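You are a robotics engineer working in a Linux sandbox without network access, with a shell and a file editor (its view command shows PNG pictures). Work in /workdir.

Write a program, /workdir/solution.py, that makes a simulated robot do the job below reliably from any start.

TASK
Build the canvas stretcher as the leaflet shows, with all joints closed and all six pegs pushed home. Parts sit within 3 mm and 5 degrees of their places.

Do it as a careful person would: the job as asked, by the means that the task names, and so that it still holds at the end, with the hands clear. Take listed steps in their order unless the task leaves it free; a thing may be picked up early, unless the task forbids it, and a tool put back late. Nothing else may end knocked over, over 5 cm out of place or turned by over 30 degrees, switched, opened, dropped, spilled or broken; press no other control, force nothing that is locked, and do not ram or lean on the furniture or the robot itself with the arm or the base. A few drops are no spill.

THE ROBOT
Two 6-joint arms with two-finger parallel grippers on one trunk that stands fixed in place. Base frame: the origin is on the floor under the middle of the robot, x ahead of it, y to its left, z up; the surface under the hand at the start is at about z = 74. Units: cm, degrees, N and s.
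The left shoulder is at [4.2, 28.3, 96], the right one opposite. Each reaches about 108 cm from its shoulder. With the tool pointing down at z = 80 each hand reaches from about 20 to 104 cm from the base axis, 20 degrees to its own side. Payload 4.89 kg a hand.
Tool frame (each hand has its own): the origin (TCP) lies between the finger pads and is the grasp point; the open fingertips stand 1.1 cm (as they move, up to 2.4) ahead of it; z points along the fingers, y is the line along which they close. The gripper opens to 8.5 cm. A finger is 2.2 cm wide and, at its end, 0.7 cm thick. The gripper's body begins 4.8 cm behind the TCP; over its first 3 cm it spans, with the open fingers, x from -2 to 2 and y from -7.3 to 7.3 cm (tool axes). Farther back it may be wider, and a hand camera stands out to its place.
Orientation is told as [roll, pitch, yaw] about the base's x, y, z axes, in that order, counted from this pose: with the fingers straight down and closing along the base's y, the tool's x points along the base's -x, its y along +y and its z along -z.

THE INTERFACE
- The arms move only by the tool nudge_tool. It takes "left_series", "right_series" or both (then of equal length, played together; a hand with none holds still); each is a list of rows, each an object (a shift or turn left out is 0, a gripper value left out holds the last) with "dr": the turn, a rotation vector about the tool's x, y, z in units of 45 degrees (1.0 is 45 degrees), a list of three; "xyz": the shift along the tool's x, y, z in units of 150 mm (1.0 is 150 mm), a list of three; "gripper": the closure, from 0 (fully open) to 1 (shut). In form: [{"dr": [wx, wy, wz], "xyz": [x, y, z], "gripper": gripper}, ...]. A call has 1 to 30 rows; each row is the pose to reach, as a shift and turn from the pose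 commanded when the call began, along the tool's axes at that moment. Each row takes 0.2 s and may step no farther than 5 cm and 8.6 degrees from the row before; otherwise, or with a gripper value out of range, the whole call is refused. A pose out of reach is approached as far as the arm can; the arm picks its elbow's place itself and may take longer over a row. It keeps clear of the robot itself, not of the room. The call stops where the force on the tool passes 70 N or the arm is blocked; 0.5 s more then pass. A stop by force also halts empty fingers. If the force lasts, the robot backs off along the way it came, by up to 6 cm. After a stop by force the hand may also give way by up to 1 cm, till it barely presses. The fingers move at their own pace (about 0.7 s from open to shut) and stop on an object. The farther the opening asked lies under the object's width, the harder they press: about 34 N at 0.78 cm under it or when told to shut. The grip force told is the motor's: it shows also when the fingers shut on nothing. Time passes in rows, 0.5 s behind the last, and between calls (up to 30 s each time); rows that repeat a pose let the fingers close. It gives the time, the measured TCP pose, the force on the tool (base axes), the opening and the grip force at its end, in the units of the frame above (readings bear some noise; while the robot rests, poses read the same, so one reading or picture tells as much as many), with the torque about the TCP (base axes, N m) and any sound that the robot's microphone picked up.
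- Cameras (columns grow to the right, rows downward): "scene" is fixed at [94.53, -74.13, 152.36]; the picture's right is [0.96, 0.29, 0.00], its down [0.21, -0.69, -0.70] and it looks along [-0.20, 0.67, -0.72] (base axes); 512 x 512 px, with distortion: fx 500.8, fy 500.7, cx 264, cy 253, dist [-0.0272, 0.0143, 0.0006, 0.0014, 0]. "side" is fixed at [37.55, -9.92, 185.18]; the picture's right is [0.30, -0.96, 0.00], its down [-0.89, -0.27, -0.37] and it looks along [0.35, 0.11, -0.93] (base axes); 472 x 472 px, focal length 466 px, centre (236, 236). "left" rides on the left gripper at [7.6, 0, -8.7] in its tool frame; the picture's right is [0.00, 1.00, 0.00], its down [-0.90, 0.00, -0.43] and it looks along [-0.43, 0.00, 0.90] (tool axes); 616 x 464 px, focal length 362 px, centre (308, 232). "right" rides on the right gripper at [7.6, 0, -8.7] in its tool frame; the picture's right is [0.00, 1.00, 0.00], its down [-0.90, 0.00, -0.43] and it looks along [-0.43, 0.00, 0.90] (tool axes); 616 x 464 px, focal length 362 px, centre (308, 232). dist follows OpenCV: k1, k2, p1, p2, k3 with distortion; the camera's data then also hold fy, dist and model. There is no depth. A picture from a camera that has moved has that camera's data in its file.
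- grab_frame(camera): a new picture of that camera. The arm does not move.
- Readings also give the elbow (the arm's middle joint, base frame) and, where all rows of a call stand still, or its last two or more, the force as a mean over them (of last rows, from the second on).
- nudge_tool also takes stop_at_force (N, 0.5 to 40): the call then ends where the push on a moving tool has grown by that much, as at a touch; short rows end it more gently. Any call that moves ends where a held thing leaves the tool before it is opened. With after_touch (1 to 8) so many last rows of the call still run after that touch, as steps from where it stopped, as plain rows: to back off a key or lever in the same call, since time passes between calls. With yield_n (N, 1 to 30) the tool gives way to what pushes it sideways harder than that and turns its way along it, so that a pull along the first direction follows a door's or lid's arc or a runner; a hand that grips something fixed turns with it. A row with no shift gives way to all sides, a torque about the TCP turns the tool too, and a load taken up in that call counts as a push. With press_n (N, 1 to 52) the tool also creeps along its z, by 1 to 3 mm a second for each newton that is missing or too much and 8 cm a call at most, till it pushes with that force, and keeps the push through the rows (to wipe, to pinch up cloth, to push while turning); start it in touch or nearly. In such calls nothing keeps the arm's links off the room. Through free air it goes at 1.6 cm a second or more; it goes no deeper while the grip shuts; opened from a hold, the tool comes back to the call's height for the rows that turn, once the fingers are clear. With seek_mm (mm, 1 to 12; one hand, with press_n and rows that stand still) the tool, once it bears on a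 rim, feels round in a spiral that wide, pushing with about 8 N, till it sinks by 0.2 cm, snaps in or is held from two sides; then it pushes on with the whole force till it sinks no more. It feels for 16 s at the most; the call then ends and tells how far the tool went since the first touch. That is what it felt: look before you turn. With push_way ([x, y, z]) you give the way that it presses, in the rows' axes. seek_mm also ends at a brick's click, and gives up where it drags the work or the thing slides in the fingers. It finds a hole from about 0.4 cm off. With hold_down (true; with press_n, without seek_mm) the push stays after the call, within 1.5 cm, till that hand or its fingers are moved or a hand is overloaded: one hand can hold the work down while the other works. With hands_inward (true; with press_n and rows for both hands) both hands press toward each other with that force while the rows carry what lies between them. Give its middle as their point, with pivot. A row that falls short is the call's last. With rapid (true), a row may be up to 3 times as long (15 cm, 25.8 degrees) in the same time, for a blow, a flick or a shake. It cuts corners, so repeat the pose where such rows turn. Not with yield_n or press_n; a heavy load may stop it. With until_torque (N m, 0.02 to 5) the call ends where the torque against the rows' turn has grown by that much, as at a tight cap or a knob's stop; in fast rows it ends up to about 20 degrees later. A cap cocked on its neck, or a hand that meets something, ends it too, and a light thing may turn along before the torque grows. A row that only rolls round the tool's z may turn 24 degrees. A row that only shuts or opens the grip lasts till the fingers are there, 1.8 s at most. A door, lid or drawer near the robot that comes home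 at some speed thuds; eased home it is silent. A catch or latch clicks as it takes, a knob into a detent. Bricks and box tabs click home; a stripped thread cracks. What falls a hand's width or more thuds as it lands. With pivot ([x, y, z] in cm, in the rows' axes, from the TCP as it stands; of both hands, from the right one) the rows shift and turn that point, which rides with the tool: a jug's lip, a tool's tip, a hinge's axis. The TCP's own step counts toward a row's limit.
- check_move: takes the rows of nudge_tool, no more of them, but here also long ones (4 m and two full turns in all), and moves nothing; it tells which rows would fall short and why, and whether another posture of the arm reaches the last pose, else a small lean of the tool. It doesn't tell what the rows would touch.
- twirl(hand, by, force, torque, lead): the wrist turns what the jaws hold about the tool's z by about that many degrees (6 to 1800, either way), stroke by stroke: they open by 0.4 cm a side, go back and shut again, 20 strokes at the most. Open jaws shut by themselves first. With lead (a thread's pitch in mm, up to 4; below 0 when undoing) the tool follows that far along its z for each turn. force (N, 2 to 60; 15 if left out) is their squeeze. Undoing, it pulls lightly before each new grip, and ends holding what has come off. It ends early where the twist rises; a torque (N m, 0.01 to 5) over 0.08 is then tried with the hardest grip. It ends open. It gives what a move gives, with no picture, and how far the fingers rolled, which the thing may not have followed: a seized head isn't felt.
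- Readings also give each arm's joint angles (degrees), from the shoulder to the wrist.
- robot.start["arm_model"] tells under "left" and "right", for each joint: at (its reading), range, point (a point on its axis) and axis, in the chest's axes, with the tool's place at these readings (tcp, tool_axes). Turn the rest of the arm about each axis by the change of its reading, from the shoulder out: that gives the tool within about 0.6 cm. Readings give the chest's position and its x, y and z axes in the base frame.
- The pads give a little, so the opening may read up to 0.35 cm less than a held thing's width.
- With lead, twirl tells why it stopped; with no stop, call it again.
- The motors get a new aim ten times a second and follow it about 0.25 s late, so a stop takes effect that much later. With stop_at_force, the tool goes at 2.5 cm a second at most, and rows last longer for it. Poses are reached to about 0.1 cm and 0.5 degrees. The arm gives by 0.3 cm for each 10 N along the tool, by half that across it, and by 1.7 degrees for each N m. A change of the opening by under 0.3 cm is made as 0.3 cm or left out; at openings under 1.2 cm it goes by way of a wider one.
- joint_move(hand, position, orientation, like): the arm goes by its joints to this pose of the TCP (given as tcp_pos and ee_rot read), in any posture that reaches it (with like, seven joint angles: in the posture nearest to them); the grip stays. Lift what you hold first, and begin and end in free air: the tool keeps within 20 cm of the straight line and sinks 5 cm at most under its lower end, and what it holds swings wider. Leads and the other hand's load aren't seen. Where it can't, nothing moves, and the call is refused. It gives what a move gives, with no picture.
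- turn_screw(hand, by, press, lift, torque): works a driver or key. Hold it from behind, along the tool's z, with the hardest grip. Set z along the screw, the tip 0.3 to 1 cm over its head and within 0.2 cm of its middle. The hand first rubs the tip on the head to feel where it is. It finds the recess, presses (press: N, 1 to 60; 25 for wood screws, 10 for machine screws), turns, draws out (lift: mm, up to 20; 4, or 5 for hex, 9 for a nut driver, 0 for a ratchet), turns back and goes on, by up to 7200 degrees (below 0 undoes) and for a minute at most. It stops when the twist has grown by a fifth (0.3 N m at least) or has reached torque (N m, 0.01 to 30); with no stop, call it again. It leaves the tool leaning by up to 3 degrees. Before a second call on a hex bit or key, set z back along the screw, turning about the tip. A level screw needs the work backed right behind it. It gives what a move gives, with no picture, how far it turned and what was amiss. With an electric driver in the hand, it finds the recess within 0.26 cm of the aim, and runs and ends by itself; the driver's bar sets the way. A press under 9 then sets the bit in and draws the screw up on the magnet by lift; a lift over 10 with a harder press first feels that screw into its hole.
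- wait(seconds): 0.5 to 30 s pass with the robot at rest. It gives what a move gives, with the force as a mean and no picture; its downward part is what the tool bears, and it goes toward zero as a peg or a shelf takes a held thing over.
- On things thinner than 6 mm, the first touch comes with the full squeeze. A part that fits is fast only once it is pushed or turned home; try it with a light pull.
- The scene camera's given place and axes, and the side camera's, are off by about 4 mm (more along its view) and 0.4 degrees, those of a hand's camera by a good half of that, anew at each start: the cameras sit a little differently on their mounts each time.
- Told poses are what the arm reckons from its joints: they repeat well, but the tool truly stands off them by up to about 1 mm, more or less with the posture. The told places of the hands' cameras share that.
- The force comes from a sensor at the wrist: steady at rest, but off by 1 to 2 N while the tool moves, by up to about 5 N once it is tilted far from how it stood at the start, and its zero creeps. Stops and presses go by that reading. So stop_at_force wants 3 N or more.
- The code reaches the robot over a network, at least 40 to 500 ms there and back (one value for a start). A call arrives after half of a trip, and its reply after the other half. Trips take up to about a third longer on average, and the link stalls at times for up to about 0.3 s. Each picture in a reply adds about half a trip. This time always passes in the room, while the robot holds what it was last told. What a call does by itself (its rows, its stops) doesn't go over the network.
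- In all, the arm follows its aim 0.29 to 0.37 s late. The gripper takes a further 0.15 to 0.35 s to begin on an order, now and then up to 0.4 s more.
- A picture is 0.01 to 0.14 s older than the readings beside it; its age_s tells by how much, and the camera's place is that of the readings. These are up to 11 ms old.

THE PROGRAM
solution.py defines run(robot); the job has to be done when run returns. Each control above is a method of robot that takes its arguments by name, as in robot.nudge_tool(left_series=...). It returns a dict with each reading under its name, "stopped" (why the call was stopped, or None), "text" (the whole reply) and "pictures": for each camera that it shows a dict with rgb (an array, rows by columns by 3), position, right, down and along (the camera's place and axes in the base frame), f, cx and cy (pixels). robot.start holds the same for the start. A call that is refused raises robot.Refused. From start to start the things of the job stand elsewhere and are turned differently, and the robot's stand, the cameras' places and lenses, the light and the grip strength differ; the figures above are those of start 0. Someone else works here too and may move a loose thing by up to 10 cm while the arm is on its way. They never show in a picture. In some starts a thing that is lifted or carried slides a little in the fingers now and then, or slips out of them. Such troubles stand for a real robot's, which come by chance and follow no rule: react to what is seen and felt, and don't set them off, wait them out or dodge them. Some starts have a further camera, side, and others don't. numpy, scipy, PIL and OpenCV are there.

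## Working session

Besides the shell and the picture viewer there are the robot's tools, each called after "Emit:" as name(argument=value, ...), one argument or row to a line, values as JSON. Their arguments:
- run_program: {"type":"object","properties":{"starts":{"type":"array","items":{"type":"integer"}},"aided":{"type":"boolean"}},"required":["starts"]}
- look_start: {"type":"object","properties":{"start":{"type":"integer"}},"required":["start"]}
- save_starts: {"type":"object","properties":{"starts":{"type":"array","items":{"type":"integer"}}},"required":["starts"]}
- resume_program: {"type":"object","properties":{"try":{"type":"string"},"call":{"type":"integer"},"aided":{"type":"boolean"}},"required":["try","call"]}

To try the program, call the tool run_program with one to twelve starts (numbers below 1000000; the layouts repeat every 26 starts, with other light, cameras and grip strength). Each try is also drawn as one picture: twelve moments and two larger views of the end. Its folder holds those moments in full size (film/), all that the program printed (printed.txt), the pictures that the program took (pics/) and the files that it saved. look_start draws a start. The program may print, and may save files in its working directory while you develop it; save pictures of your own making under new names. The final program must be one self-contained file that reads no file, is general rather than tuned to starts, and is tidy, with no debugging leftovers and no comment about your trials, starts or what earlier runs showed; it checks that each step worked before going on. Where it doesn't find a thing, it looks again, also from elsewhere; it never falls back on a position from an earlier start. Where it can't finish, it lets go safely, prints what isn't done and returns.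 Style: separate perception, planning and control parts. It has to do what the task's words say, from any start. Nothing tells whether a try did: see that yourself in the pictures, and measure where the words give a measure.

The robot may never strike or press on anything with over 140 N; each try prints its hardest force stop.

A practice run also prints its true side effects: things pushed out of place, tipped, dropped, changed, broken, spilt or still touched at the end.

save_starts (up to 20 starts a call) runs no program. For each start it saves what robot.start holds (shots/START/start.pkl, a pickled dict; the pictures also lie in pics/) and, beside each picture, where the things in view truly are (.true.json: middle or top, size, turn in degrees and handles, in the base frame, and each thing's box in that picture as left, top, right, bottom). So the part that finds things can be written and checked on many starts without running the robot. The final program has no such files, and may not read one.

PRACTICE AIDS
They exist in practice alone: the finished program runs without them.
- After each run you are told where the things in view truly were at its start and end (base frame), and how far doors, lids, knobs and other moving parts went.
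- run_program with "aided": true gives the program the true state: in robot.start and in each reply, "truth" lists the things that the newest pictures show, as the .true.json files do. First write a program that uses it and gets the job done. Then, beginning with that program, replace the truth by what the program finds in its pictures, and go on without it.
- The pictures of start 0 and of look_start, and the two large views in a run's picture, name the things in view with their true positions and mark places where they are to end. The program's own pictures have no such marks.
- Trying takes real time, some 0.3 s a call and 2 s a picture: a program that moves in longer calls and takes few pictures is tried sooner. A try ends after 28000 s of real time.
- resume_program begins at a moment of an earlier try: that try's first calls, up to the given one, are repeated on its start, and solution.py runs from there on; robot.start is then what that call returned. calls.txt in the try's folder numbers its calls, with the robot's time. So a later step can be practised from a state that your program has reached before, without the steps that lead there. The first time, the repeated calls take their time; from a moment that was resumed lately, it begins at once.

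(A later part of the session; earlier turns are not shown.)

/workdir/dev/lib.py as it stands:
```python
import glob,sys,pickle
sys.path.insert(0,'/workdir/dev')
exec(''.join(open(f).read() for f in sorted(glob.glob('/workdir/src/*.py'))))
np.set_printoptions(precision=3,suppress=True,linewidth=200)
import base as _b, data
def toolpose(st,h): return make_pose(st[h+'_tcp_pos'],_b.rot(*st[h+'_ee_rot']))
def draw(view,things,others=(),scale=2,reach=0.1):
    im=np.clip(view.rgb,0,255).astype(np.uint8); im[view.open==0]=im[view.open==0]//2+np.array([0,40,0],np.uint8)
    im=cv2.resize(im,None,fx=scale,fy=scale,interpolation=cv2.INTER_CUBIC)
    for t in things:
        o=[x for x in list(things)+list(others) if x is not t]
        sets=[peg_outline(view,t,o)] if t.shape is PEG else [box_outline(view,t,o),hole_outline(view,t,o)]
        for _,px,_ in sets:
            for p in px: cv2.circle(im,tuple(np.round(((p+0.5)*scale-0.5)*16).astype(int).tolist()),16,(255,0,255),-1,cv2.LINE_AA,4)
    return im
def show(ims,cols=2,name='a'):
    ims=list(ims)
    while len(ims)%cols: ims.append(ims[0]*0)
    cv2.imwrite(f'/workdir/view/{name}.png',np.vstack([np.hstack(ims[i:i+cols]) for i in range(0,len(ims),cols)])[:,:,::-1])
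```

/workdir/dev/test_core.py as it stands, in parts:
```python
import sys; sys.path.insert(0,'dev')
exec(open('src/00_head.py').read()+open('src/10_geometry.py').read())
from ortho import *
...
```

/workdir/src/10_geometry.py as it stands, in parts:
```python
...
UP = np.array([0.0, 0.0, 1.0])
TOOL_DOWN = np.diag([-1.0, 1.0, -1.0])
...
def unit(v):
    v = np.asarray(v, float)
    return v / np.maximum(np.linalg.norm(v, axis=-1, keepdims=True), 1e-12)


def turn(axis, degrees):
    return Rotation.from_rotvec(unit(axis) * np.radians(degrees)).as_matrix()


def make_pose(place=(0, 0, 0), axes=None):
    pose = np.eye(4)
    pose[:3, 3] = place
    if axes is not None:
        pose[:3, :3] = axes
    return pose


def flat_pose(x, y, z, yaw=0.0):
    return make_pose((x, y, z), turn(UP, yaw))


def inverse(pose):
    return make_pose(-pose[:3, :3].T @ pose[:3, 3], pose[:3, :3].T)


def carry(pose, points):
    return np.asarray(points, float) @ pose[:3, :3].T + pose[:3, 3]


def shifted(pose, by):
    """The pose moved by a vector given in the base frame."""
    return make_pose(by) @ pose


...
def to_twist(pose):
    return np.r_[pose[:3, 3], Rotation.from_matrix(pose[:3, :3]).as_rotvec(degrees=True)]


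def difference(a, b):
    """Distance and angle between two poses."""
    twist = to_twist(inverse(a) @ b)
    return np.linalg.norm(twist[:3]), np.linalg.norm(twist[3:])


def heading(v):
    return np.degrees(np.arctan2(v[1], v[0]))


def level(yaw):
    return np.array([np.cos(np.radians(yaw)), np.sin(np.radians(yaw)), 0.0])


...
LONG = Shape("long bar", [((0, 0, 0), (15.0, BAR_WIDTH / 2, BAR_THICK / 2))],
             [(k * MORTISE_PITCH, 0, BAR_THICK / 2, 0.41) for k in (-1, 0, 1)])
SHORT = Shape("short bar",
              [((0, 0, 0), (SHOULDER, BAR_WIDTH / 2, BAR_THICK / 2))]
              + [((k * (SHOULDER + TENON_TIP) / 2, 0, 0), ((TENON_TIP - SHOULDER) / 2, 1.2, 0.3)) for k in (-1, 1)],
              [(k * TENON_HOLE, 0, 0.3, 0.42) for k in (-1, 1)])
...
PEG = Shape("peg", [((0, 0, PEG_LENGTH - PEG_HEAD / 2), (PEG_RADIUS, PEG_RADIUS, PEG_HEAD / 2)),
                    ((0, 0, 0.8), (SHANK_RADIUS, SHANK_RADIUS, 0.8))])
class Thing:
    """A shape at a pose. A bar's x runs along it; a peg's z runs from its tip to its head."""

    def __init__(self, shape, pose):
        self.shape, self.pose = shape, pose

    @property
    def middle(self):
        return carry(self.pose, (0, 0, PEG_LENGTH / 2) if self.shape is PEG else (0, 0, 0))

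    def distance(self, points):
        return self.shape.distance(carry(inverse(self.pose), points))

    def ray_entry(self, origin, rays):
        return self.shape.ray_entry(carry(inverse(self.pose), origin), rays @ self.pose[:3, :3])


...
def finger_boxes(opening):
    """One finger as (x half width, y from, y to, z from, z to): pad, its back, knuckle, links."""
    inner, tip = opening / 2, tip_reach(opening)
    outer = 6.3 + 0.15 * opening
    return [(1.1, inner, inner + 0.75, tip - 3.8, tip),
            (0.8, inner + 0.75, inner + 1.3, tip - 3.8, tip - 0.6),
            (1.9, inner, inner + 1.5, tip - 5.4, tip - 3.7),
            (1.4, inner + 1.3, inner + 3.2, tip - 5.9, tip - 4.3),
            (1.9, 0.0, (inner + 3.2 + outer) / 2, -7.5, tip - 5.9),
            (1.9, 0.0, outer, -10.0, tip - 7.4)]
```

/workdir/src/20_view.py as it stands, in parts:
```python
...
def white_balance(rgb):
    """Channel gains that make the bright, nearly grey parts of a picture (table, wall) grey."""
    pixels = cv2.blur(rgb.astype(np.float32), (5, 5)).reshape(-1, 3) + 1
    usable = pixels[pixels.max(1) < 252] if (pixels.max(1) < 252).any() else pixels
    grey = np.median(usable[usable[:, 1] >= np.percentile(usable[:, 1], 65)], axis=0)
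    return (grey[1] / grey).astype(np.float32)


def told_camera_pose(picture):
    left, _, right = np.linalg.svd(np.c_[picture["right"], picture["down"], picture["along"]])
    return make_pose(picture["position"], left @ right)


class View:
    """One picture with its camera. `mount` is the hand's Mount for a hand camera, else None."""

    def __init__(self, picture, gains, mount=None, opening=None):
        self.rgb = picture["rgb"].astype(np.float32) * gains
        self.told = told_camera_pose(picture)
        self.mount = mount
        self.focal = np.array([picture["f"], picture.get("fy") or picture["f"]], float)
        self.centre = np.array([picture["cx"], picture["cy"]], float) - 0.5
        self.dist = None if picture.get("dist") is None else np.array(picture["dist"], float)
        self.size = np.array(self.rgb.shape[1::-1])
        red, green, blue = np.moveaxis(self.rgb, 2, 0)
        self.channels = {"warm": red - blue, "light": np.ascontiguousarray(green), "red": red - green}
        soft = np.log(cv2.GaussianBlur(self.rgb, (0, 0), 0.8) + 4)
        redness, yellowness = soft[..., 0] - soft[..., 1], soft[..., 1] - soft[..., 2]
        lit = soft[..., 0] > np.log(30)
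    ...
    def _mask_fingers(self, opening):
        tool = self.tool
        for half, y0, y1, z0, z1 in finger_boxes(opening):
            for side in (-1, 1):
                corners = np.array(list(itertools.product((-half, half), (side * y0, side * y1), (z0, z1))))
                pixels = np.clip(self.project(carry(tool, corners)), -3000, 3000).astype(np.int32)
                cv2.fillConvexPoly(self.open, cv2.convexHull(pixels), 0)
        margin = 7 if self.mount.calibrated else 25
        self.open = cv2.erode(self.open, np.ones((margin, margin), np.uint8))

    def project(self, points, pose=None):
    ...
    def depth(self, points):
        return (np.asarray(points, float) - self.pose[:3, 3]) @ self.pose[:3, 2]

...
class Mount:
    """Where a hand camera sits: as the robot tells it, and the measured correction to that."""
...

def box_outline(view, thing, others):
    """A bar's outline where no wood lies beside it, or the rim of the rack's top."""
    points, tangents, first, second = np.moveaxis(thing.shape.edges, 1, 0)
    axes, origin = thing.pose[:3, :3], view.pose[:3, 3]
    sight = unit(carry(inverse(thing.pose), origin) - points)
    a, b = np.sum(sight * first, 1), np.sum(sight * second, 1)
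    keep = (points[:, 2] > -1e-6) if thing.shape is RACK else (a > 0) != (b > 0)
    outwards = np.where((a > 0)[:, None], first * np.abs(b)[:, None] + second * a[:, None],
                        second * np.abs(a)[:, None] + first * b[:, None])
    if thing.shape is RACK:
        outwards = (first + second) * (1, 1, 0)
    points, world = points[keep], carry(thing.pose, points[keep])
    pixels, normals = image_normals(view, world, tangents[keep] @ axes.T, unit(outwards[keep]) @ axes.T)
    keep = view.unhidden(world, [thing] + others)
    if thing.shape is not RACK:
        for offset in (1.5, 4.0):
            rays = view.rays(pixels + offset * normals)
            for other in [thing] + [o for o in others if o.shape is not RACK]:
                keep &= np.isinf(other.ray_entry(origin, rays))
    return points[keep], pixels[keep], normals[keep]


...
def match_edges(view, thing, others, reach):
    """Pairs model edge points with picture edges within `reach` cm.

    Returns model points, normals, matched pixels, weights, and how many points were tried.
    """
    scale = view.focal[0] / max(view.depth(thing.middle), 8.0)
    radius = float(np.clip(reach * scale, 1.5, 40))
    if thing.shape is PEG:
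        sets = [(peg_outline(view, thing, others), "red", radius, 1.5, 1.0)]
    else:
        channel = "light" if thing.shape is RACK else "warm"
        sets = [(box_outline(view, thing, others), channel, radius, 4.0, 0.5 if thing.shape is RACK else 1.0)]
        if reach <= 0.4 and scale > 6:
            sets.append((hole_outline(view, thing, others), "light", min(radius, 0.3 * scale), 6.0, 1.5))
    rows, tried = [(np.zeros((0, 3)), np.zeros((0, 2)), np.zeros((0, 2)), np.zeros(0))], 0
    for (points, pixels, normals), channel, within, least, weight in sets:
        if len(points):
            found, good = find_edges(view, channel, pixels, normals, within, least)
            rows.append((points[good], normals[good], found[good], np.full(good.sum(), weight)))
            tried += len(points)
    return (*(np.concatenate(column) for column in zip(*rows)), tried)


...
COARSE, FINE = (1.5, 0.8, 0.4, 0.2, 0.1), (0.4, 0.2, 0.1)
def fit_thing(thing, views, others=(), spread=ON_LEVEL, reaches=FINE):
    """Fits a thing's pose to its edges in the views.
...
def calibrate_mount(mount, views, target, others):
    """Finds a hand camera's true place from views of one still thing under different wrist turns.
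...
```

View /workdir/view/a.png

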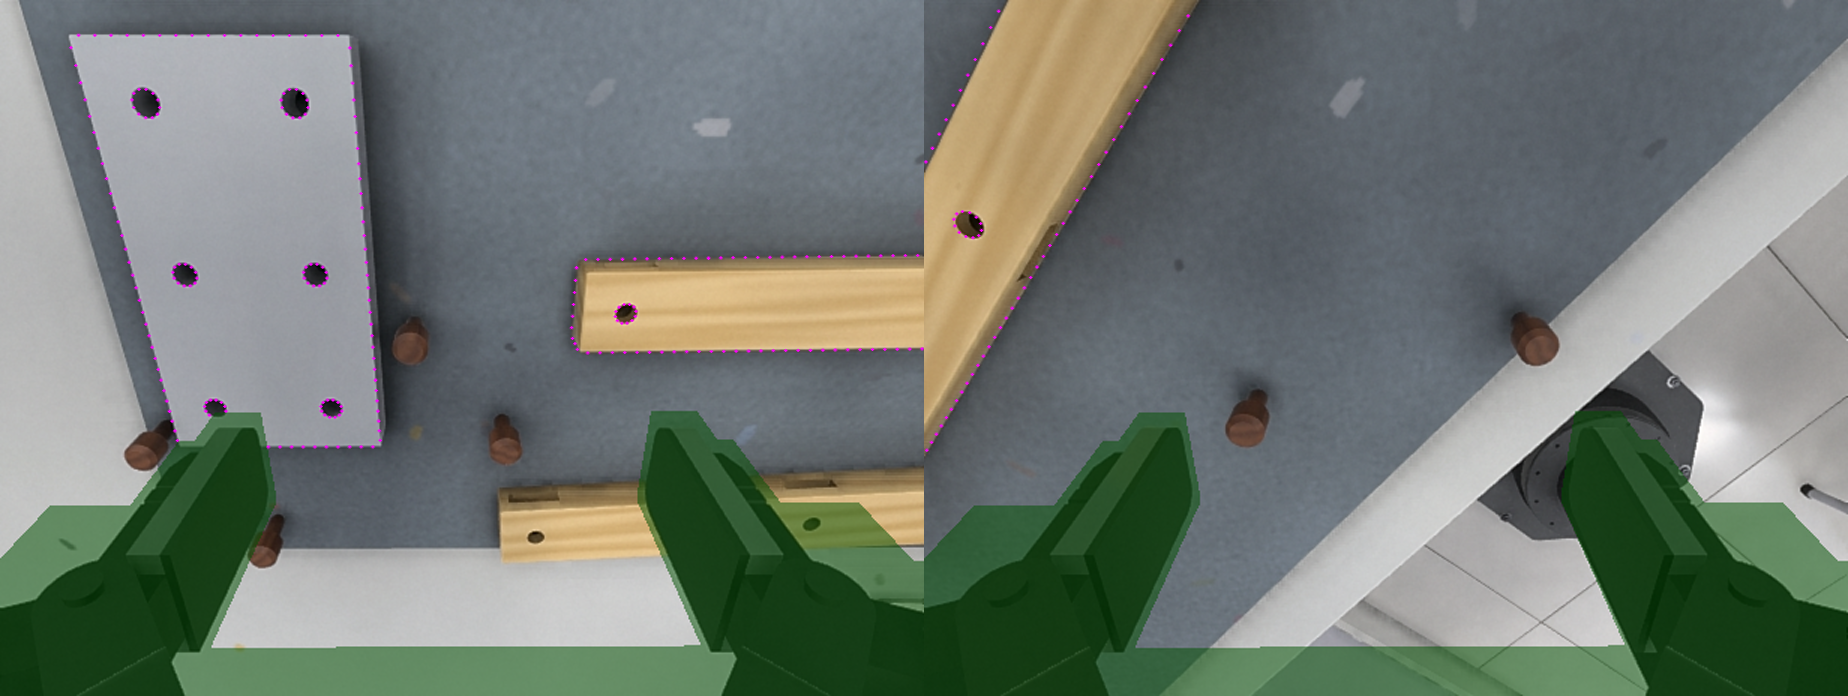

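```bash
cd /workdir; python3 - <<'E'
s=open('src/10_geometry.py').read()
s=s.replace("""            (1.9, 0.0, (inner + 3.2 + outer) / 2, -7.5, tip - 5.9),
            (1.9, 0.0, outer, -10.0, tip - 7.4)]""","""            (1.9, 0.6 * inner, (inner + 3.2 + outer) / 2, -7.5, tip - 5.9),
            (1.9, 0.0, outer, -10.0, min(tip - 7.4, -5.0))]""")
open('src/10_geometry.py','w').write(s)
s=open('src/20_view.py').read()
s=s.replace('''    """One picture with its camera. `mount` is the hand's Mount for a hand camera, else None."""

    def __init__(self, picture, gains, mount=None, opening=None):
        self.rgb = picture["rgb"].astype(np.float32) * gains
        self.told = told_camera_pose(picture)
        self.mount = mount
''','''    """One picture with its camera. A hand camera comes with its Mount, tool pose and opening."""

    def __init__(self, picture, gains, mount=None, tool=None, opening=None):
        self.rgb = picture["rgb"].astype(np.float32) * gains
        self.told = told_camera_pose(picture) if mount is None else tool @ mount.told
        self.mount, self.tool = mount, tool
''')
s=s.replace('''    @property
    def tool(self):
        """The tool's pose at the time of the picture."""
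        return self.told @ inverse(self.mount.told)

''','').replace('''        tool = self.tool
        for half''','''        for half''').replace("self.project(carry(tool, corners))","self.project(carry(self.tool, corners))")
open('src/20_view.py','w').write(s)
E
cat > src/40_kinematics.py <<'E'


# ======================================================================================
# Planning: what the arms reach
# ======================================================================================

class Reach:
    """Kinematics of one arm: a turning base, two long links, and an offset wrist."""

    UPPER, FORE, SIDE, WRIST, TOOL = 42.5, 39.2, 13.4, 10.0, 24.2
    LONGEST, SHORTEST, MAX_ROLL = 81.2, 24.0, 170.0

    def __init__(self, base, side):
        self.base, self.side = np.array(base, float), side

    def _wrist(self, place, fingers):
        """The forward axis of the wrist, and the way from the base to the forearm's end."""
        wrist = place - self.TOOL * fingers - self.base
        radius = max(np.hypot(wrist[0], wrist[1]), self.SIDE + 1)
        across = level(heading(wrist) + self.side * np.degrees(np.arcsin(self.SIDE / radius)) + 90)
        forward = unit(np.cross(fingers, across))
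        return forward, wrist - self.WRIST * forward + self.side * self.SIDE * across

    def roll(self, pose):
        """The angle of the last joint."""
        forward, _ = self._wrist(pose[:3, 3], pose[:3, 2])
        front = -pose[:3, 0]
        return np.degrees(np.arctan2(np.cross(front, forward) @ pose[:3, 2], forward @ front))

    def with_roll(self, place, fingers, roll):
        """The tool pose at a place, with the fingers' direction and the last joint's angle."""
        forward, _ = self._wrist(place, fingers)
        x = -turn(fingers, -roll) @ forward
        return make_pose(place, np.c_[x, np.cross(fingers, x), fingers])

    def spare(self, pose):
        """How much stretch the arm has left at a pose; below zero where it falls short."""
        stretch = np.linalg.norm(self._wrist(pose[:3, 3], pose[:3, 2])[1])
        return min(self.LONGEST - stretch, stretch - self.SHORTEST)

    def reaches(self, *poses):
        return all(self.spare(p) >= 0 and abs(self.roll(p)) <= self.MAX_ROLL for p in poses)

    def between(self, start, goal, stride, swing):
        """Poses from start (left out) to goal on a straight line, never across the wrist's stop."""
        rolls = self.roll(start), self.roll(goal)
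        distance, _ = difference(start, goal)
        lean = np.degrees(np.arccos(np.clip(start[:3, 2] @ goal[:3, 2], -1, 1)))
        count = int(max(1, np.ceil(distance / stride), np.ceil((abs(rolls[1] - rolls[0]) + lean) / swing)))
        while True:
            poses = [self.with_roll(start[:3, 3] * (1 - t) + goal[:3, 3] * t,
                                    unit(start[:3, 2] * (1 - t) + goal[:3, 2] * t),
                                    rolls[0] * (1 - t) + rolls[1] * t)
                     for t in np.arange(1, count) / count] + [goal]
            if all(difference(a, b)[1] <= swing for a, b in zip([start] + poses, poses)):
                return poses
            count += 1 + count // 5


def tool_pose(place, yaw, tilt=0.0):
    """Fingers down at a yaw, then tilted about the closing line; above zero lifts the camera."""
    return make_pose(place, turn(UP, yaw) @ turn((0, 1, 0), tilt) @ TOOL_DOWN)
E
cat > src/60_arm.py <<'E'


# ======================================================================================
# Control: the arms
# ======================================================================================

class Trouble(Exception):
    """A step did not go as planned."""


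OPEN = 8.5


class Station:
    """The robot's latest readings, and its cameras."""

    def __init__(self, robot):
        self.robot = robot
        self.readings = robot.start
        self.gains = {name: white_balance(p["rgb"]) for name, p in robot.start["pictures"].items()}
        self.arms = {name: Arm(self, name) for name in ("left", "right")}

    def picture(self, camera):
        return self.robot.grab_frame(camera=camera)["pictures"][camera]

    def fixed_view(self, camera):
        return View(self.picture(camera), self.gains[camera])


class Arm:
    """One arm: its readings, its moves and its camera."""

    def __init__(self, station, name):
        self.station, self.name = station, name
        start = station.robot.start
        base = np.add(start["chest position"], start["arm_model"][name]["point"][0])
        self.reach = Reach(base, 1 if name == "left" else -1)
        self.mount = Mount(inverse(self.pose) @ told_camera_pose(start["pictures"][name]))
        self.aim = self.pose

    def _reading(self, key):
        return self.station.readings[f"{self.name}_{key}"]

    @property
    def pose(self):
        axes = Rotation.from_euler("xyz", self._reading("ee_rot"), degrees=True).as_matrix()
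        return make_pose(self._reading("tcp_pos"), axes @ TOOL_DOWN)

    @property
    def force(self):
        return np.array(self._reading("force"), float)

    @property
    def opening(self):
        return float(self._reading("width"))

    def view(self, picture=None):
        picture = picture or self.station.picture(self.name)
        return View(picture, self.station.gains[self.name], self.mount, self.pose, self.opening)

    def _play(self, poses, opening=None, **options):
        """Sends one call of rows. Returns whether a force or a limit ended it early."""
        rows = []
        for pose in poses:
            twist = to_twist(inverse(self.aim) @ pose)
            rows.append({"xyz": (twist[:3] / 15).tolist(), "dr": (twist[3:] / 45).tolist()})
            if opening is not None:
                rows[-1]["gripper"] = float(np.clip(1 - opening / OPEN, 0, 1))
        reply = self.station.robot.nudge_tool(**{f"{self.name}_series": rows}, **options)
        self.station.readings = reply
        ended = bool(reply["stopped"]) or "as far as the arm can" in reply["text"]
        self.aim = self.pose if ended else poses[-1]
        return ended

    def follow(self, poses, opening=None, **options):
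        """Plays any number of rows; returns whether they ended early."""
        return any(self._play(poses[i:i + 30], opening, **options) for i in range(0, len(poses), 30))

    def move(self, *goals, opening=None, stride=4.0, swing=8.0):
        """Goes through free air by way of the goals."""
        poses, last = [], self.aim
        for goal in goals:
            poses += self.reach.between(last, goal, stride, swing)
            last = goal
        if self.follow(poses + [last], opening):
            raise Trouble(f"the {self.name} arm was stopped on its way: {self.station.readings['stopped']}")
        self.aim = self.pose

    def settle(self, goal, point=(0, 0, 0), within=0.03):
        """Goes to a pose and corrects until a point that rides with the tool is where it should be."""
        for _ in range(4):
            self.move(goal, stride=2.0)
            miss = np.linalg.norm(carry(self.pose, point) - carry(goal, point))
            if miss < within and difference(self.pose, goal)[1] < 0.15:
                break

    def feel(self, goal, force, stride=0.3):
        """Goes slowly toward a goal; returns whether it met something on the way."""
        return self.follow(self.reach.between(self.aim, goal, stride, 4.0), stop_at_force=force)

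    def shift(self, by, stride=0.3):
        """Moves the commanded pose while in touch with something."""
        return self.follow(self.reach.between(self.aim, shifted(self.aim, by), stride, 4.0) + [shifted(self.aim, by)])

    def grip(self, opening):
        self._play([self.aim] * 4, opening)
E
cat > dev/build.sh <<'E'
#!/bin/bash
# build.sh [extra files]: joins src/* and the extras into solution.py
cd /workdir; cat src/*.py "$@" > solution.py; python3 -m py_compile solution.py && wc -l solution.py
E
chmod +x dev/build.sh
cat > dev/x.py <<'E'

import pickle
np.set_printoptions(precision=3,suppress=True,linewidth=200)
def truth_things(r):
    out=[]
    for t in r.get('truth') or []:
        c=t['centre']
        if 'long' in t['name']: out.append(Thing(LONG,flat_pose(*c,t['yaw']+90)))
        elif 'short' in t['name']: out.append(Thing(SHORT,flat_pose(*c,t['yaw'])))
        elif 'peg' in t['name']: out.append(Thing(PEG,flat_pose(c[0],c[1],c[2]-1.4,0)))
    return out
def near(ts,shape,p): return min((t for t in ts if t.shape is shape),key=lambda t:np.linalg.norm(t.middle[:2]-p))
def fmt(t):
    p=t.pose; return f"[{p[0,3]:.3f} {p[1,3]:.3f} {p[2,3]:.3f} yaw {heading(p[:3,0]):.2f} pitch {np.degrees(np.arcsin(p[2,0])):.2f} roll {np.degrees(np.arcsin(p[2,1])):.2f}]"
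_n=[0]
def snap(arm,name=None):
    p=arm.station.picture(arm.name); _n[0]+=1
    pickle.dump({'pic':p,'last':{k:v for k,v in arm.station.readings.items() if k!='pictures'},'mount':(arm.mount.told,arm.mount.correction),'gains':arm.station.gains[arm.name],'hand':arm.name},open(f'snap_{name or _n[0]}.pkl','wb'))
    return arm.view(p)
def calib(arm,t,others,z=86):
    V=[]
    for dx,dy,dz,yaw in ((0,0,0,-135),(0,0,0,-45),(0,0,0,45),(0,0,0,135),(-6,7,3,0),(-6,-7,3,0),(4,0,8,0)):
        arm.move(tool_pose(t.middle*(1,1,0)+(dx,dy,z+dz),yaw),opening=8.5); V.append(snap(arm))
    t,q=calibrate_mount(arm.mount,V,t,others); arm.mount.calibrated=True
    print('calib',to_twist(arm.mount.correction),fmt(t),q); return t
IN_HAND=np.array([1.0,0.05,0.3,0.3,3.0,0.5])
E
cat > dev/e5.py <<'E'
def run(robot):
    S=Station(robot); L=S.arms['left']; T=truth_things(robot.start)
    A=near(T,LONG,(74,3)); s=near(T,SHORT,(80,28))
    A=calib(L,A,T)
    L.move(tool_pose((A.middle[0],A.middle[1],83),-12),opening=5); L.move(tool_pose((A.middle[0],A.middle[1],77.5),-12)); L.grip(2)
    L.move(shifted(L.aim,UP*3),tool_pose((79,3,80.5),0),tool_pose((79,3,77.5),0)); L.grip(5); L.move(shifted(L.aim,UP*10),opening=5)
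    A=Thing(LONG,flat_pose(79,3,75.8,0))
    L.move(tool_pose((79.9,27.7-2,86),90)); s,q,n=fit_thing(s,[snap(L)],T,reaches=COARSE); print('short',fmt(s),q,n)
    L.settle(tool_pose(carry(s.pose,(2.5,0,1.7)),heading(-s.pose[:3,0]))); L.grip(2); held=inverse(L.pose)@s.pose
    L.move(shifted(L.aim,UP*3))
    for k,(lat,dz,dyaw) in enumerate([(0,0,0),(0.05,0,0),(-0.1,0,0),(0.15,0,0),(-0.2,0,0),(0,0.05,0),(0,0.1,0),(0,0.15,0),(0,0,0.7),(0,0,-1.5)]):
        L.move(tool_pose(carry(A.pose,(-6,6,14)),90))
        v=snap(L); h,q,n=fit_thing(Thing(SHORT,v.tool@held),[v],[A],IN_HAND); held=inverse(v.tool)@h.pose
        A,qa,na=fit_thing(A,[v],[h],reaches=COARSE)
        print(f'--- lat {lat} dz {dz} dyaw {dyaw}: held',to_twist(inverse(make_pose((0,0,0),TOOL_DOWN@np.diag([-1,-1,1.])))@held),round(q,2),n,'A',fmt(A),round(qa,2),na)
        mouth=A.pose@flat_pose(-13.3+lat,1.7,dz,dyaw)
        at=lambda d: mouth@flat_pose(0,11.75-d,0,-90)@inverse(held)
        L.move(shifted(at(-0.6),UP*2)); L.settle(at(-0.6),carry(held,(11.75,0,0)))
        F=[]
        for d in (0.3,1.2,2.1,3.05):
            L.follow(L.reach.between(L.aim,at(d),0.2,4)+[at(d)]*2); F.append(np.round(L.force,1).tolist())
        keep=L.aim
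        L.grip(4.6); L.move(shifted(L.aim,UP*11)); v=snap(L)
        s=Thing(SHORT,keep@held)
        A2,qa,na=fit_thing(A,[v],[s],reaches=COARSE); s,q,n=fit_thing(s,[v],[A2],reaches=COARSE)
        print('   F',F,'\n   A moved',to_twist(inverse(A.pose)@A2.pose)[[0,1,5]],round(qa,2),'short in A',to_twist(inverse(A2.pose@flat_pose(-13.3,10.4,0,-90))@s.pose@flat_pose(10.4,0,0)@flat_pose(0,0,0))[[0,1,5]]-(10.4,0,0),round(q,2))
        L.settle(s.pose@inverse(held)); L.grip(2)
        L.follow(L.reach.between(L.aim,shifted(L.aim,-s.pose[:3,0]*4.5),0.3,4)); L.move(shifted(L.aim,UP*4))
        A=A2
E
dev/build.sh dev/x.py dev/e5.py
```

```text
716 solution.py
```

Emit:
run_program(
  starts=[7],
  aided=true,
)

```text
start 7: the program crashed; ended at 53 s after 34 calls; force stops 1, the hardest at 94 N; side effects: stretcher cross is still touched; stretcher cross is still touched; picture: runs/008_start7/film.png
truly, at the start (base frame, cm): long stretcher bar middle [79.0, -30.0, 75.8], turned -90.0 degrees; short stretcher bar middle [64.4, 20.8, 75.8], turned -102.0 degrees; short stretcher bar middle [79.9, 27.7, 75.8], turned -90.0 degrees; short stretcher bar middle [90.1, 31.4, 75.8], turned 65.0 degrees; stretcher peg middle [90.9, -33.7, 76.3], turned 79.0 degrees; stretcher peg middle [77.6, -13.4, 76.3], turned -71.0 degrees; stretcher peg middle [81.1, -15.8, 76.3], turned -150.0 degrees; stretcher peg middle [93.2, -49.3, 76.3], turned -121.0 degrees; stretcher peg middle [64.0, -24.6, 76.3], turned -60.0 degrees; stretcher peg middle [73.1, -19.5, 76.3], turned -129.0 degrees; long stretcher bar middle [74.3, 2.7, 75.8], turned 78.0 degrees
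truly, at the end (base frame, cm): long stretcher bar middle [79.0, -30.0, 75.8], turned -90.0 degrees; short stretcher bar middle [64.5, 20.7, 75.8], turned -102.0 degrees; short stretcher bar middle [65.9, 16.9, 77.6], turned -90.0 degrees; short stretcher bar middle [90.1, 31.4, 75.8], turned 65.0 degrees; stretcher peg middle [90.9, -33.7, 76.3], turned 79.0 degrees; stretcher peg middle [77.6, -13.4, 76.3], turned -71.0 degrees; stretcher peg middle [81.1, -15.8, 76.3], turned -150.0 degrees; stretcher peg middle [93.2, -49.3, 76.3], turned -121.0 degrees; stretcher peg middle [64.0, -24.6, 76.3], turned -60.0 degrees; stretcher peg middle [73.1, -19.5, 76.3], turned -129.0 degrees; long stretcher bar middle [79.0, 3.0, 75.8], turned 90.0 degrees; stretcher work board middle [79.0, -6.0, 75.3], turned -90.0 degrees
calib [-0.304  0.241 -0.202  0.092 -0.058  0.203] [74.329 2.646 75.782 yaw 167.58 pitch -0.06 roll -0.00] 0.7181208053691275
short [79.943 27.665 75.800 yaw -89.64 pitch 0.00 roll -0.00] 0.78125 100
--- lat 0 dz 0 dyaw 0: held [-2.544 -0.008 -1.802 -0.408 -0.701 -0.027] 0.83 38 A [79.012 2.930 75.800 yaw -0.03 pitch -0.00 roll 0.00] 1.0 109
Traceback (most recent call last):
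  File "solution.py", line 705, in run
    L.move(shifted(at(-0.6),UP*2)); L.settle(at(-0.6),carry(held,(11.75,0,0)))
                                    ~~~~~~~~^^^^^^^^^^^^^^^^^^^^^^^^^^^^^^^^^^
  File "solution.py", line 647, in settle
    self.move(goal, stride=2.0)
    ~~~~~~~~~^^^^^^^^^^^^^^^^^^
  File "solution.py", line 641, in move
    raise Trouble(f"the {self.name} arm was stopped on its way: {self.station.readings['stopped']}")
<run_path>.Trouble: the left arm was stopped on its way: stopped in row 2 (left hand): the force on the tool passed its limit at 94 N (the readings are from after the stop); the commanded pose is now the measured one
```

```bash
cd /workdir; cat >> dev/lib.py <<'E'
def load(run,n,mount=None):
    d=pickle.load(open(f'/workdir/runs/{run}/snap_{n}.pkl','rb'))
    if mount is None:
        mount=Mount(d['mount'][0]); mount.correction=d['mount'][1]; mount.calibrated=True
    h=d['hand']; return View(d['pic'],d['gains'],mount,toolpose(d['last'],h),d['last'][h+'_width'])
def fmt(t):
    p=t.pose; return f"[{p[0,3]:.3f} {p[1,3]:.3f} {p[2,3]:.3f} yaw {heading(p[:3,0]):.2f} pitch {np.degrees(np.arcsin(p[2,0])):.2f} roll {np.degrees(np.arcsin(p[2,1])):.2f}]"
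def resid(v,t,others=()):
    pts,nr,fd,w,n=match_edges(v,t,list(others),0.2)
    W=carry(t.pose,pts); r=np.sum((fd-v.project(W))*nr,1)*v.depth(W)/362
    g={}
    for p,x,ww in zip(pts,r,w):
        if ww>1.2: k='hole%d'%round(p[0]/10)
        elif abs(p[0])>14.99 or abs(abs(p[0])-8.7)<.005 or abs(abs(p[0])-11.75)<.005: k='end%.1f%s'%(p[0],'T' if p[2]>0 else 'B')
        else: k='y%.1f%s'%(p[1],'T' if p[2]>0 else 'B')
        g.setdefault(k,[]).append(x)
    return ' '.join(f'{k}:{np.median(x):.3f}({len(x)})' for k,x in sorted(g.items()) if len(x)>2)
E
cat > dev/t2.py <<'E'
from lib import *
R='008_start7'
m=load(R,8).mount
A=Thing(LONG,flat_pose(74.329,2.646,75.782,167.58))
for i in range(1,8): print(i,resid(load(R,i,m),A))
s=Thing(SHORT,flat_pose(79.943,27.665,75.8,-89.64)); print(resid(load(R,8),s))
v=load(R,9); h=Thing(SHORT,v.tool@make_pose((0,0,0),TOOL_DOWN@np.diag([-1,-1,1.]))@make_pose((-2.544,0,-1.7))); print(resid(v,h))
show([draw(load(R,2,m),[A],scale=1.5),draw(v,[h],scale=1.5)])
E
python3 dev/t2.py
```

```text
1 end-15.0T:0.010(7) end15.0T:-0.029(3) hole-1:-0.002(12) hole0:-0.002(12) y-1.7B:-0.031(59) y1.7T:-0.015(49)
2 end-15.0T:-0.004(6) hole-1:0.003(12) hole0:-0.004(12) y-1.7B:-0.064(46) y1.7T:-0.011(55)
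3 end-15.0T:-0.013(4) end15.0T:-0.025(7) hole0:-0.007(12) hole1:-0.002(12) y-1.7T:-0.028(49) y1.7B:-0.018(59)
4 end15.0T:-0.065(6) hole0:-0.005(12) hole1:0.005(12) y-1.7T:-0.008(55) y1.7B:-0.035(47)
5 end-15.0T:-0.010(7) end15.0T:0.016(7) hole-1:0.003(12) hole0:0.005(12) hole1:-0.001(12) y-1.7B:-0.123(59) y1.7T:-0.006(38)
6 end-15.0T:-0.011(7) end15.0T:0.013(7) hole-1:0.013(12) hole0:-0.004(12) hole1:-0.009(12) y-1.7T:-0.021(59) y1.7B:-0.032(59)
7 end-15.0T:-0.029(6) hole-1:0.003(12) hole0:0.000(12) y-1.7T:0.012(44) y1.7T:0.013(42)
end-11.8T:-0.128(4) end11.8T:0.000(4) hole-1:0.043(12) hole1:0.010(12) y-1.2T:0.004(9) y-1.7T:0.002(34) y1.2T:0.008(9) y1.7T:0.002(34)
hole1:-0.008(11) y-1.2T:0.025(4) y-1.7T:-0.014(17) y1.2T:-0.004(3) y1.7T:-0.010(9)
```

View /workdir/view/a.png

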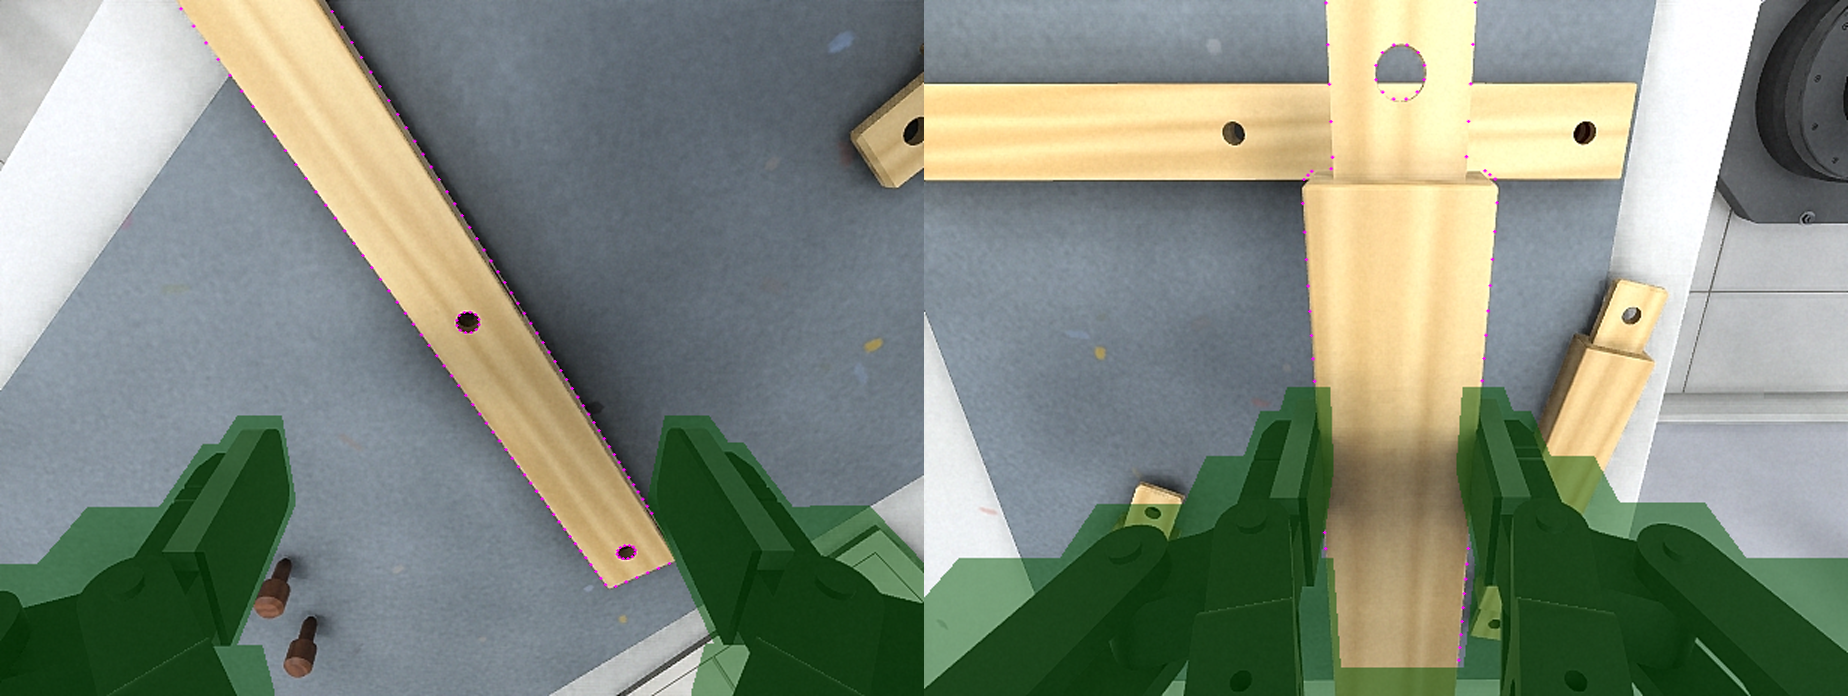

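```bash
cd /workdir; python3 - <<'E'
s=open('src/20_view.py').read()
s=s.replace('''def box_outline(view, thing, others):
    """A bar's outline where no wood lies beside it, or the rim of the rack's top."""''','''def box_outline(view, thing, others, sharp=False):
    """A bar's outline where no wood lies beside it, or the rim of the rack's top.

    `sharp` leaves out the shaded lower edges and the bevelled tips of tenons.
    """''')
s=s.replace('''    outwards = np.where(''','''    if sharp and thing.shape is not RACK:
        keep &= (np.maximum(first @ axes[2], second @ axes[2]) > 0.5) & (np.abs(tangents @ axes[2]) < 0.7)
        keep &= (np.abs(points[:, 0]) < TENON_TIP - 0.3) | (thing.shape is LONG)
    outwards = np.where(''')
s=s.replace("box_outline(view, thing, others), channel","box_outline(view, thing, others, reach <= 0.4), channel")
open('src/20_view.py','w').write(s)
s=open('dev/e5.py').read()
s=s.replace("(79,3,","(83,-3,").replace("flat_pose(79,3","flat_pose(83,-3").replace("IN_HAND); held=inverse(v.tool)@h.pose","IN_HAND*(1,1,.01,.01,.01,1)); held=inverse(v.tool)@h.pose")
s=s.replace("L.settle(at(-0.6),carry","L.feel(at(-0.6),15); L.settle(at(-0.6),carry")
open('dev/e5.py','w').write(s)
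E
dev/build.sh dev/x.py dev/e5.py
```

```text
722 solution.py
```

Emit:
run_program(
  starts=[7],
  aided=true,
)

```text
start 7: the program crashed; ended at 30 s after 18 calls; force stops 0; side effects: none; picture: runs/009_start7/film.png
truly, at the start (base frame, cm): long stretcher bar middle [79.0, -30.0, 75.8], turned -90.0 degrees; short stretcher bar middle [64.4, 20.8, 75.8], turned -102.0 degrees; short stretcher bar middle [79.9, 27.7, 75.8], turned -90.0 degrees; short stretcher bar middle [90.1, 31.4, 75.8], turned 65.0 degrees; stretcher peg middle [90.9, -33.7, 76.3], turned 79.0 degrees; stretcher peg middle [77.6, -13.4, 76.3], turned -71.0 degrees; stretcher peg middle [81.1, -15.8, 76.3], turned -150.0 degrees; stretcher peg middle [93.2, -49.3, 76.3], turned -121.0 degrees; stretcher peg middle [64.0, -24.6, 76.3], turned -60.0 degrees; stretcher peg middle [73.1, -19.5, 76.3], turned -129.0 degrees; long stretcher bar middle [74.3, 2.7, 75.8], turned 78.0 degrees
truly, at the end (base frame, cm): long stretcher bar middle [79.0, -30.0, 75.8], turned -90.0 degrees; short stretcher bar middle [64.4, 20.8, 75.8], turned -103.0 degrees; short stretcher bar middle [79.9, 27.7, 75.8], turned -90.0 degrees; short stretcher bar middle [90.1, 31.4, 75.8], turned 65.0 degrees; stretcher peg middle [90.9, -33.7, 76.3], turned 79.0 degrees; stretcher peg middle [77.6, -13.4, 76.3], turned -71.0 degrees; stretcher peg middle [81.1, -15.8, 76.3], turned -150.0 degrees; stretcher peg middle [93.2, -49.3, 76.3], turned -121.0 degrees; stretcher peg middle [64.0, -24.6, 76.3], turned -60.0 degrees; stretcher peg middle [73.1, -19.5, 76.3], turned -129.0 degrees; long stretcher bar middle [75.0, 2.4, 75.8], turned 79.0 degrees; stretcher work board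 middle [79.0, -6.0, 75.3], turned -90.0 degrees; stretcher leaflet middle [108.6, -11.4, 87.3], turned -85.0 degrees
calib [-0.296  0.272 -0.211  0.117 -0.095  0.239] [74.340 2.641 75.781 yaw 167.54 pitch -0.05 roll 0.00] 0.9871794871794872
Traceback (most recent call last):
  File "solution.py", line 699, in run
    L.move(shifted(L.aim,UP*3),tool_pose((83,-3,80.5),0),tool_pose((83,-3,77.5),0)); L.grip(5); L.move(shifted(L.aim,UP*10),opening=5)
    ~~~~~~^^^^^^^^^^^^^^^^^^^^^^^^^^^^^^^^^^^^^^^^^^^^^^^^^^^^^^^^^^^^^^^^^^^^^^^^^
  File "solution.py", line 647, in move
    raise Trouble(f"the {self.name} arm was stopped on its way: {self.station.readings['stopped']}")
<run_path>.Trouble: the left arm was stopped on its way: stopped in row 5 (left hand): the held thing left the tool; the commanded pose is now the measured one
```

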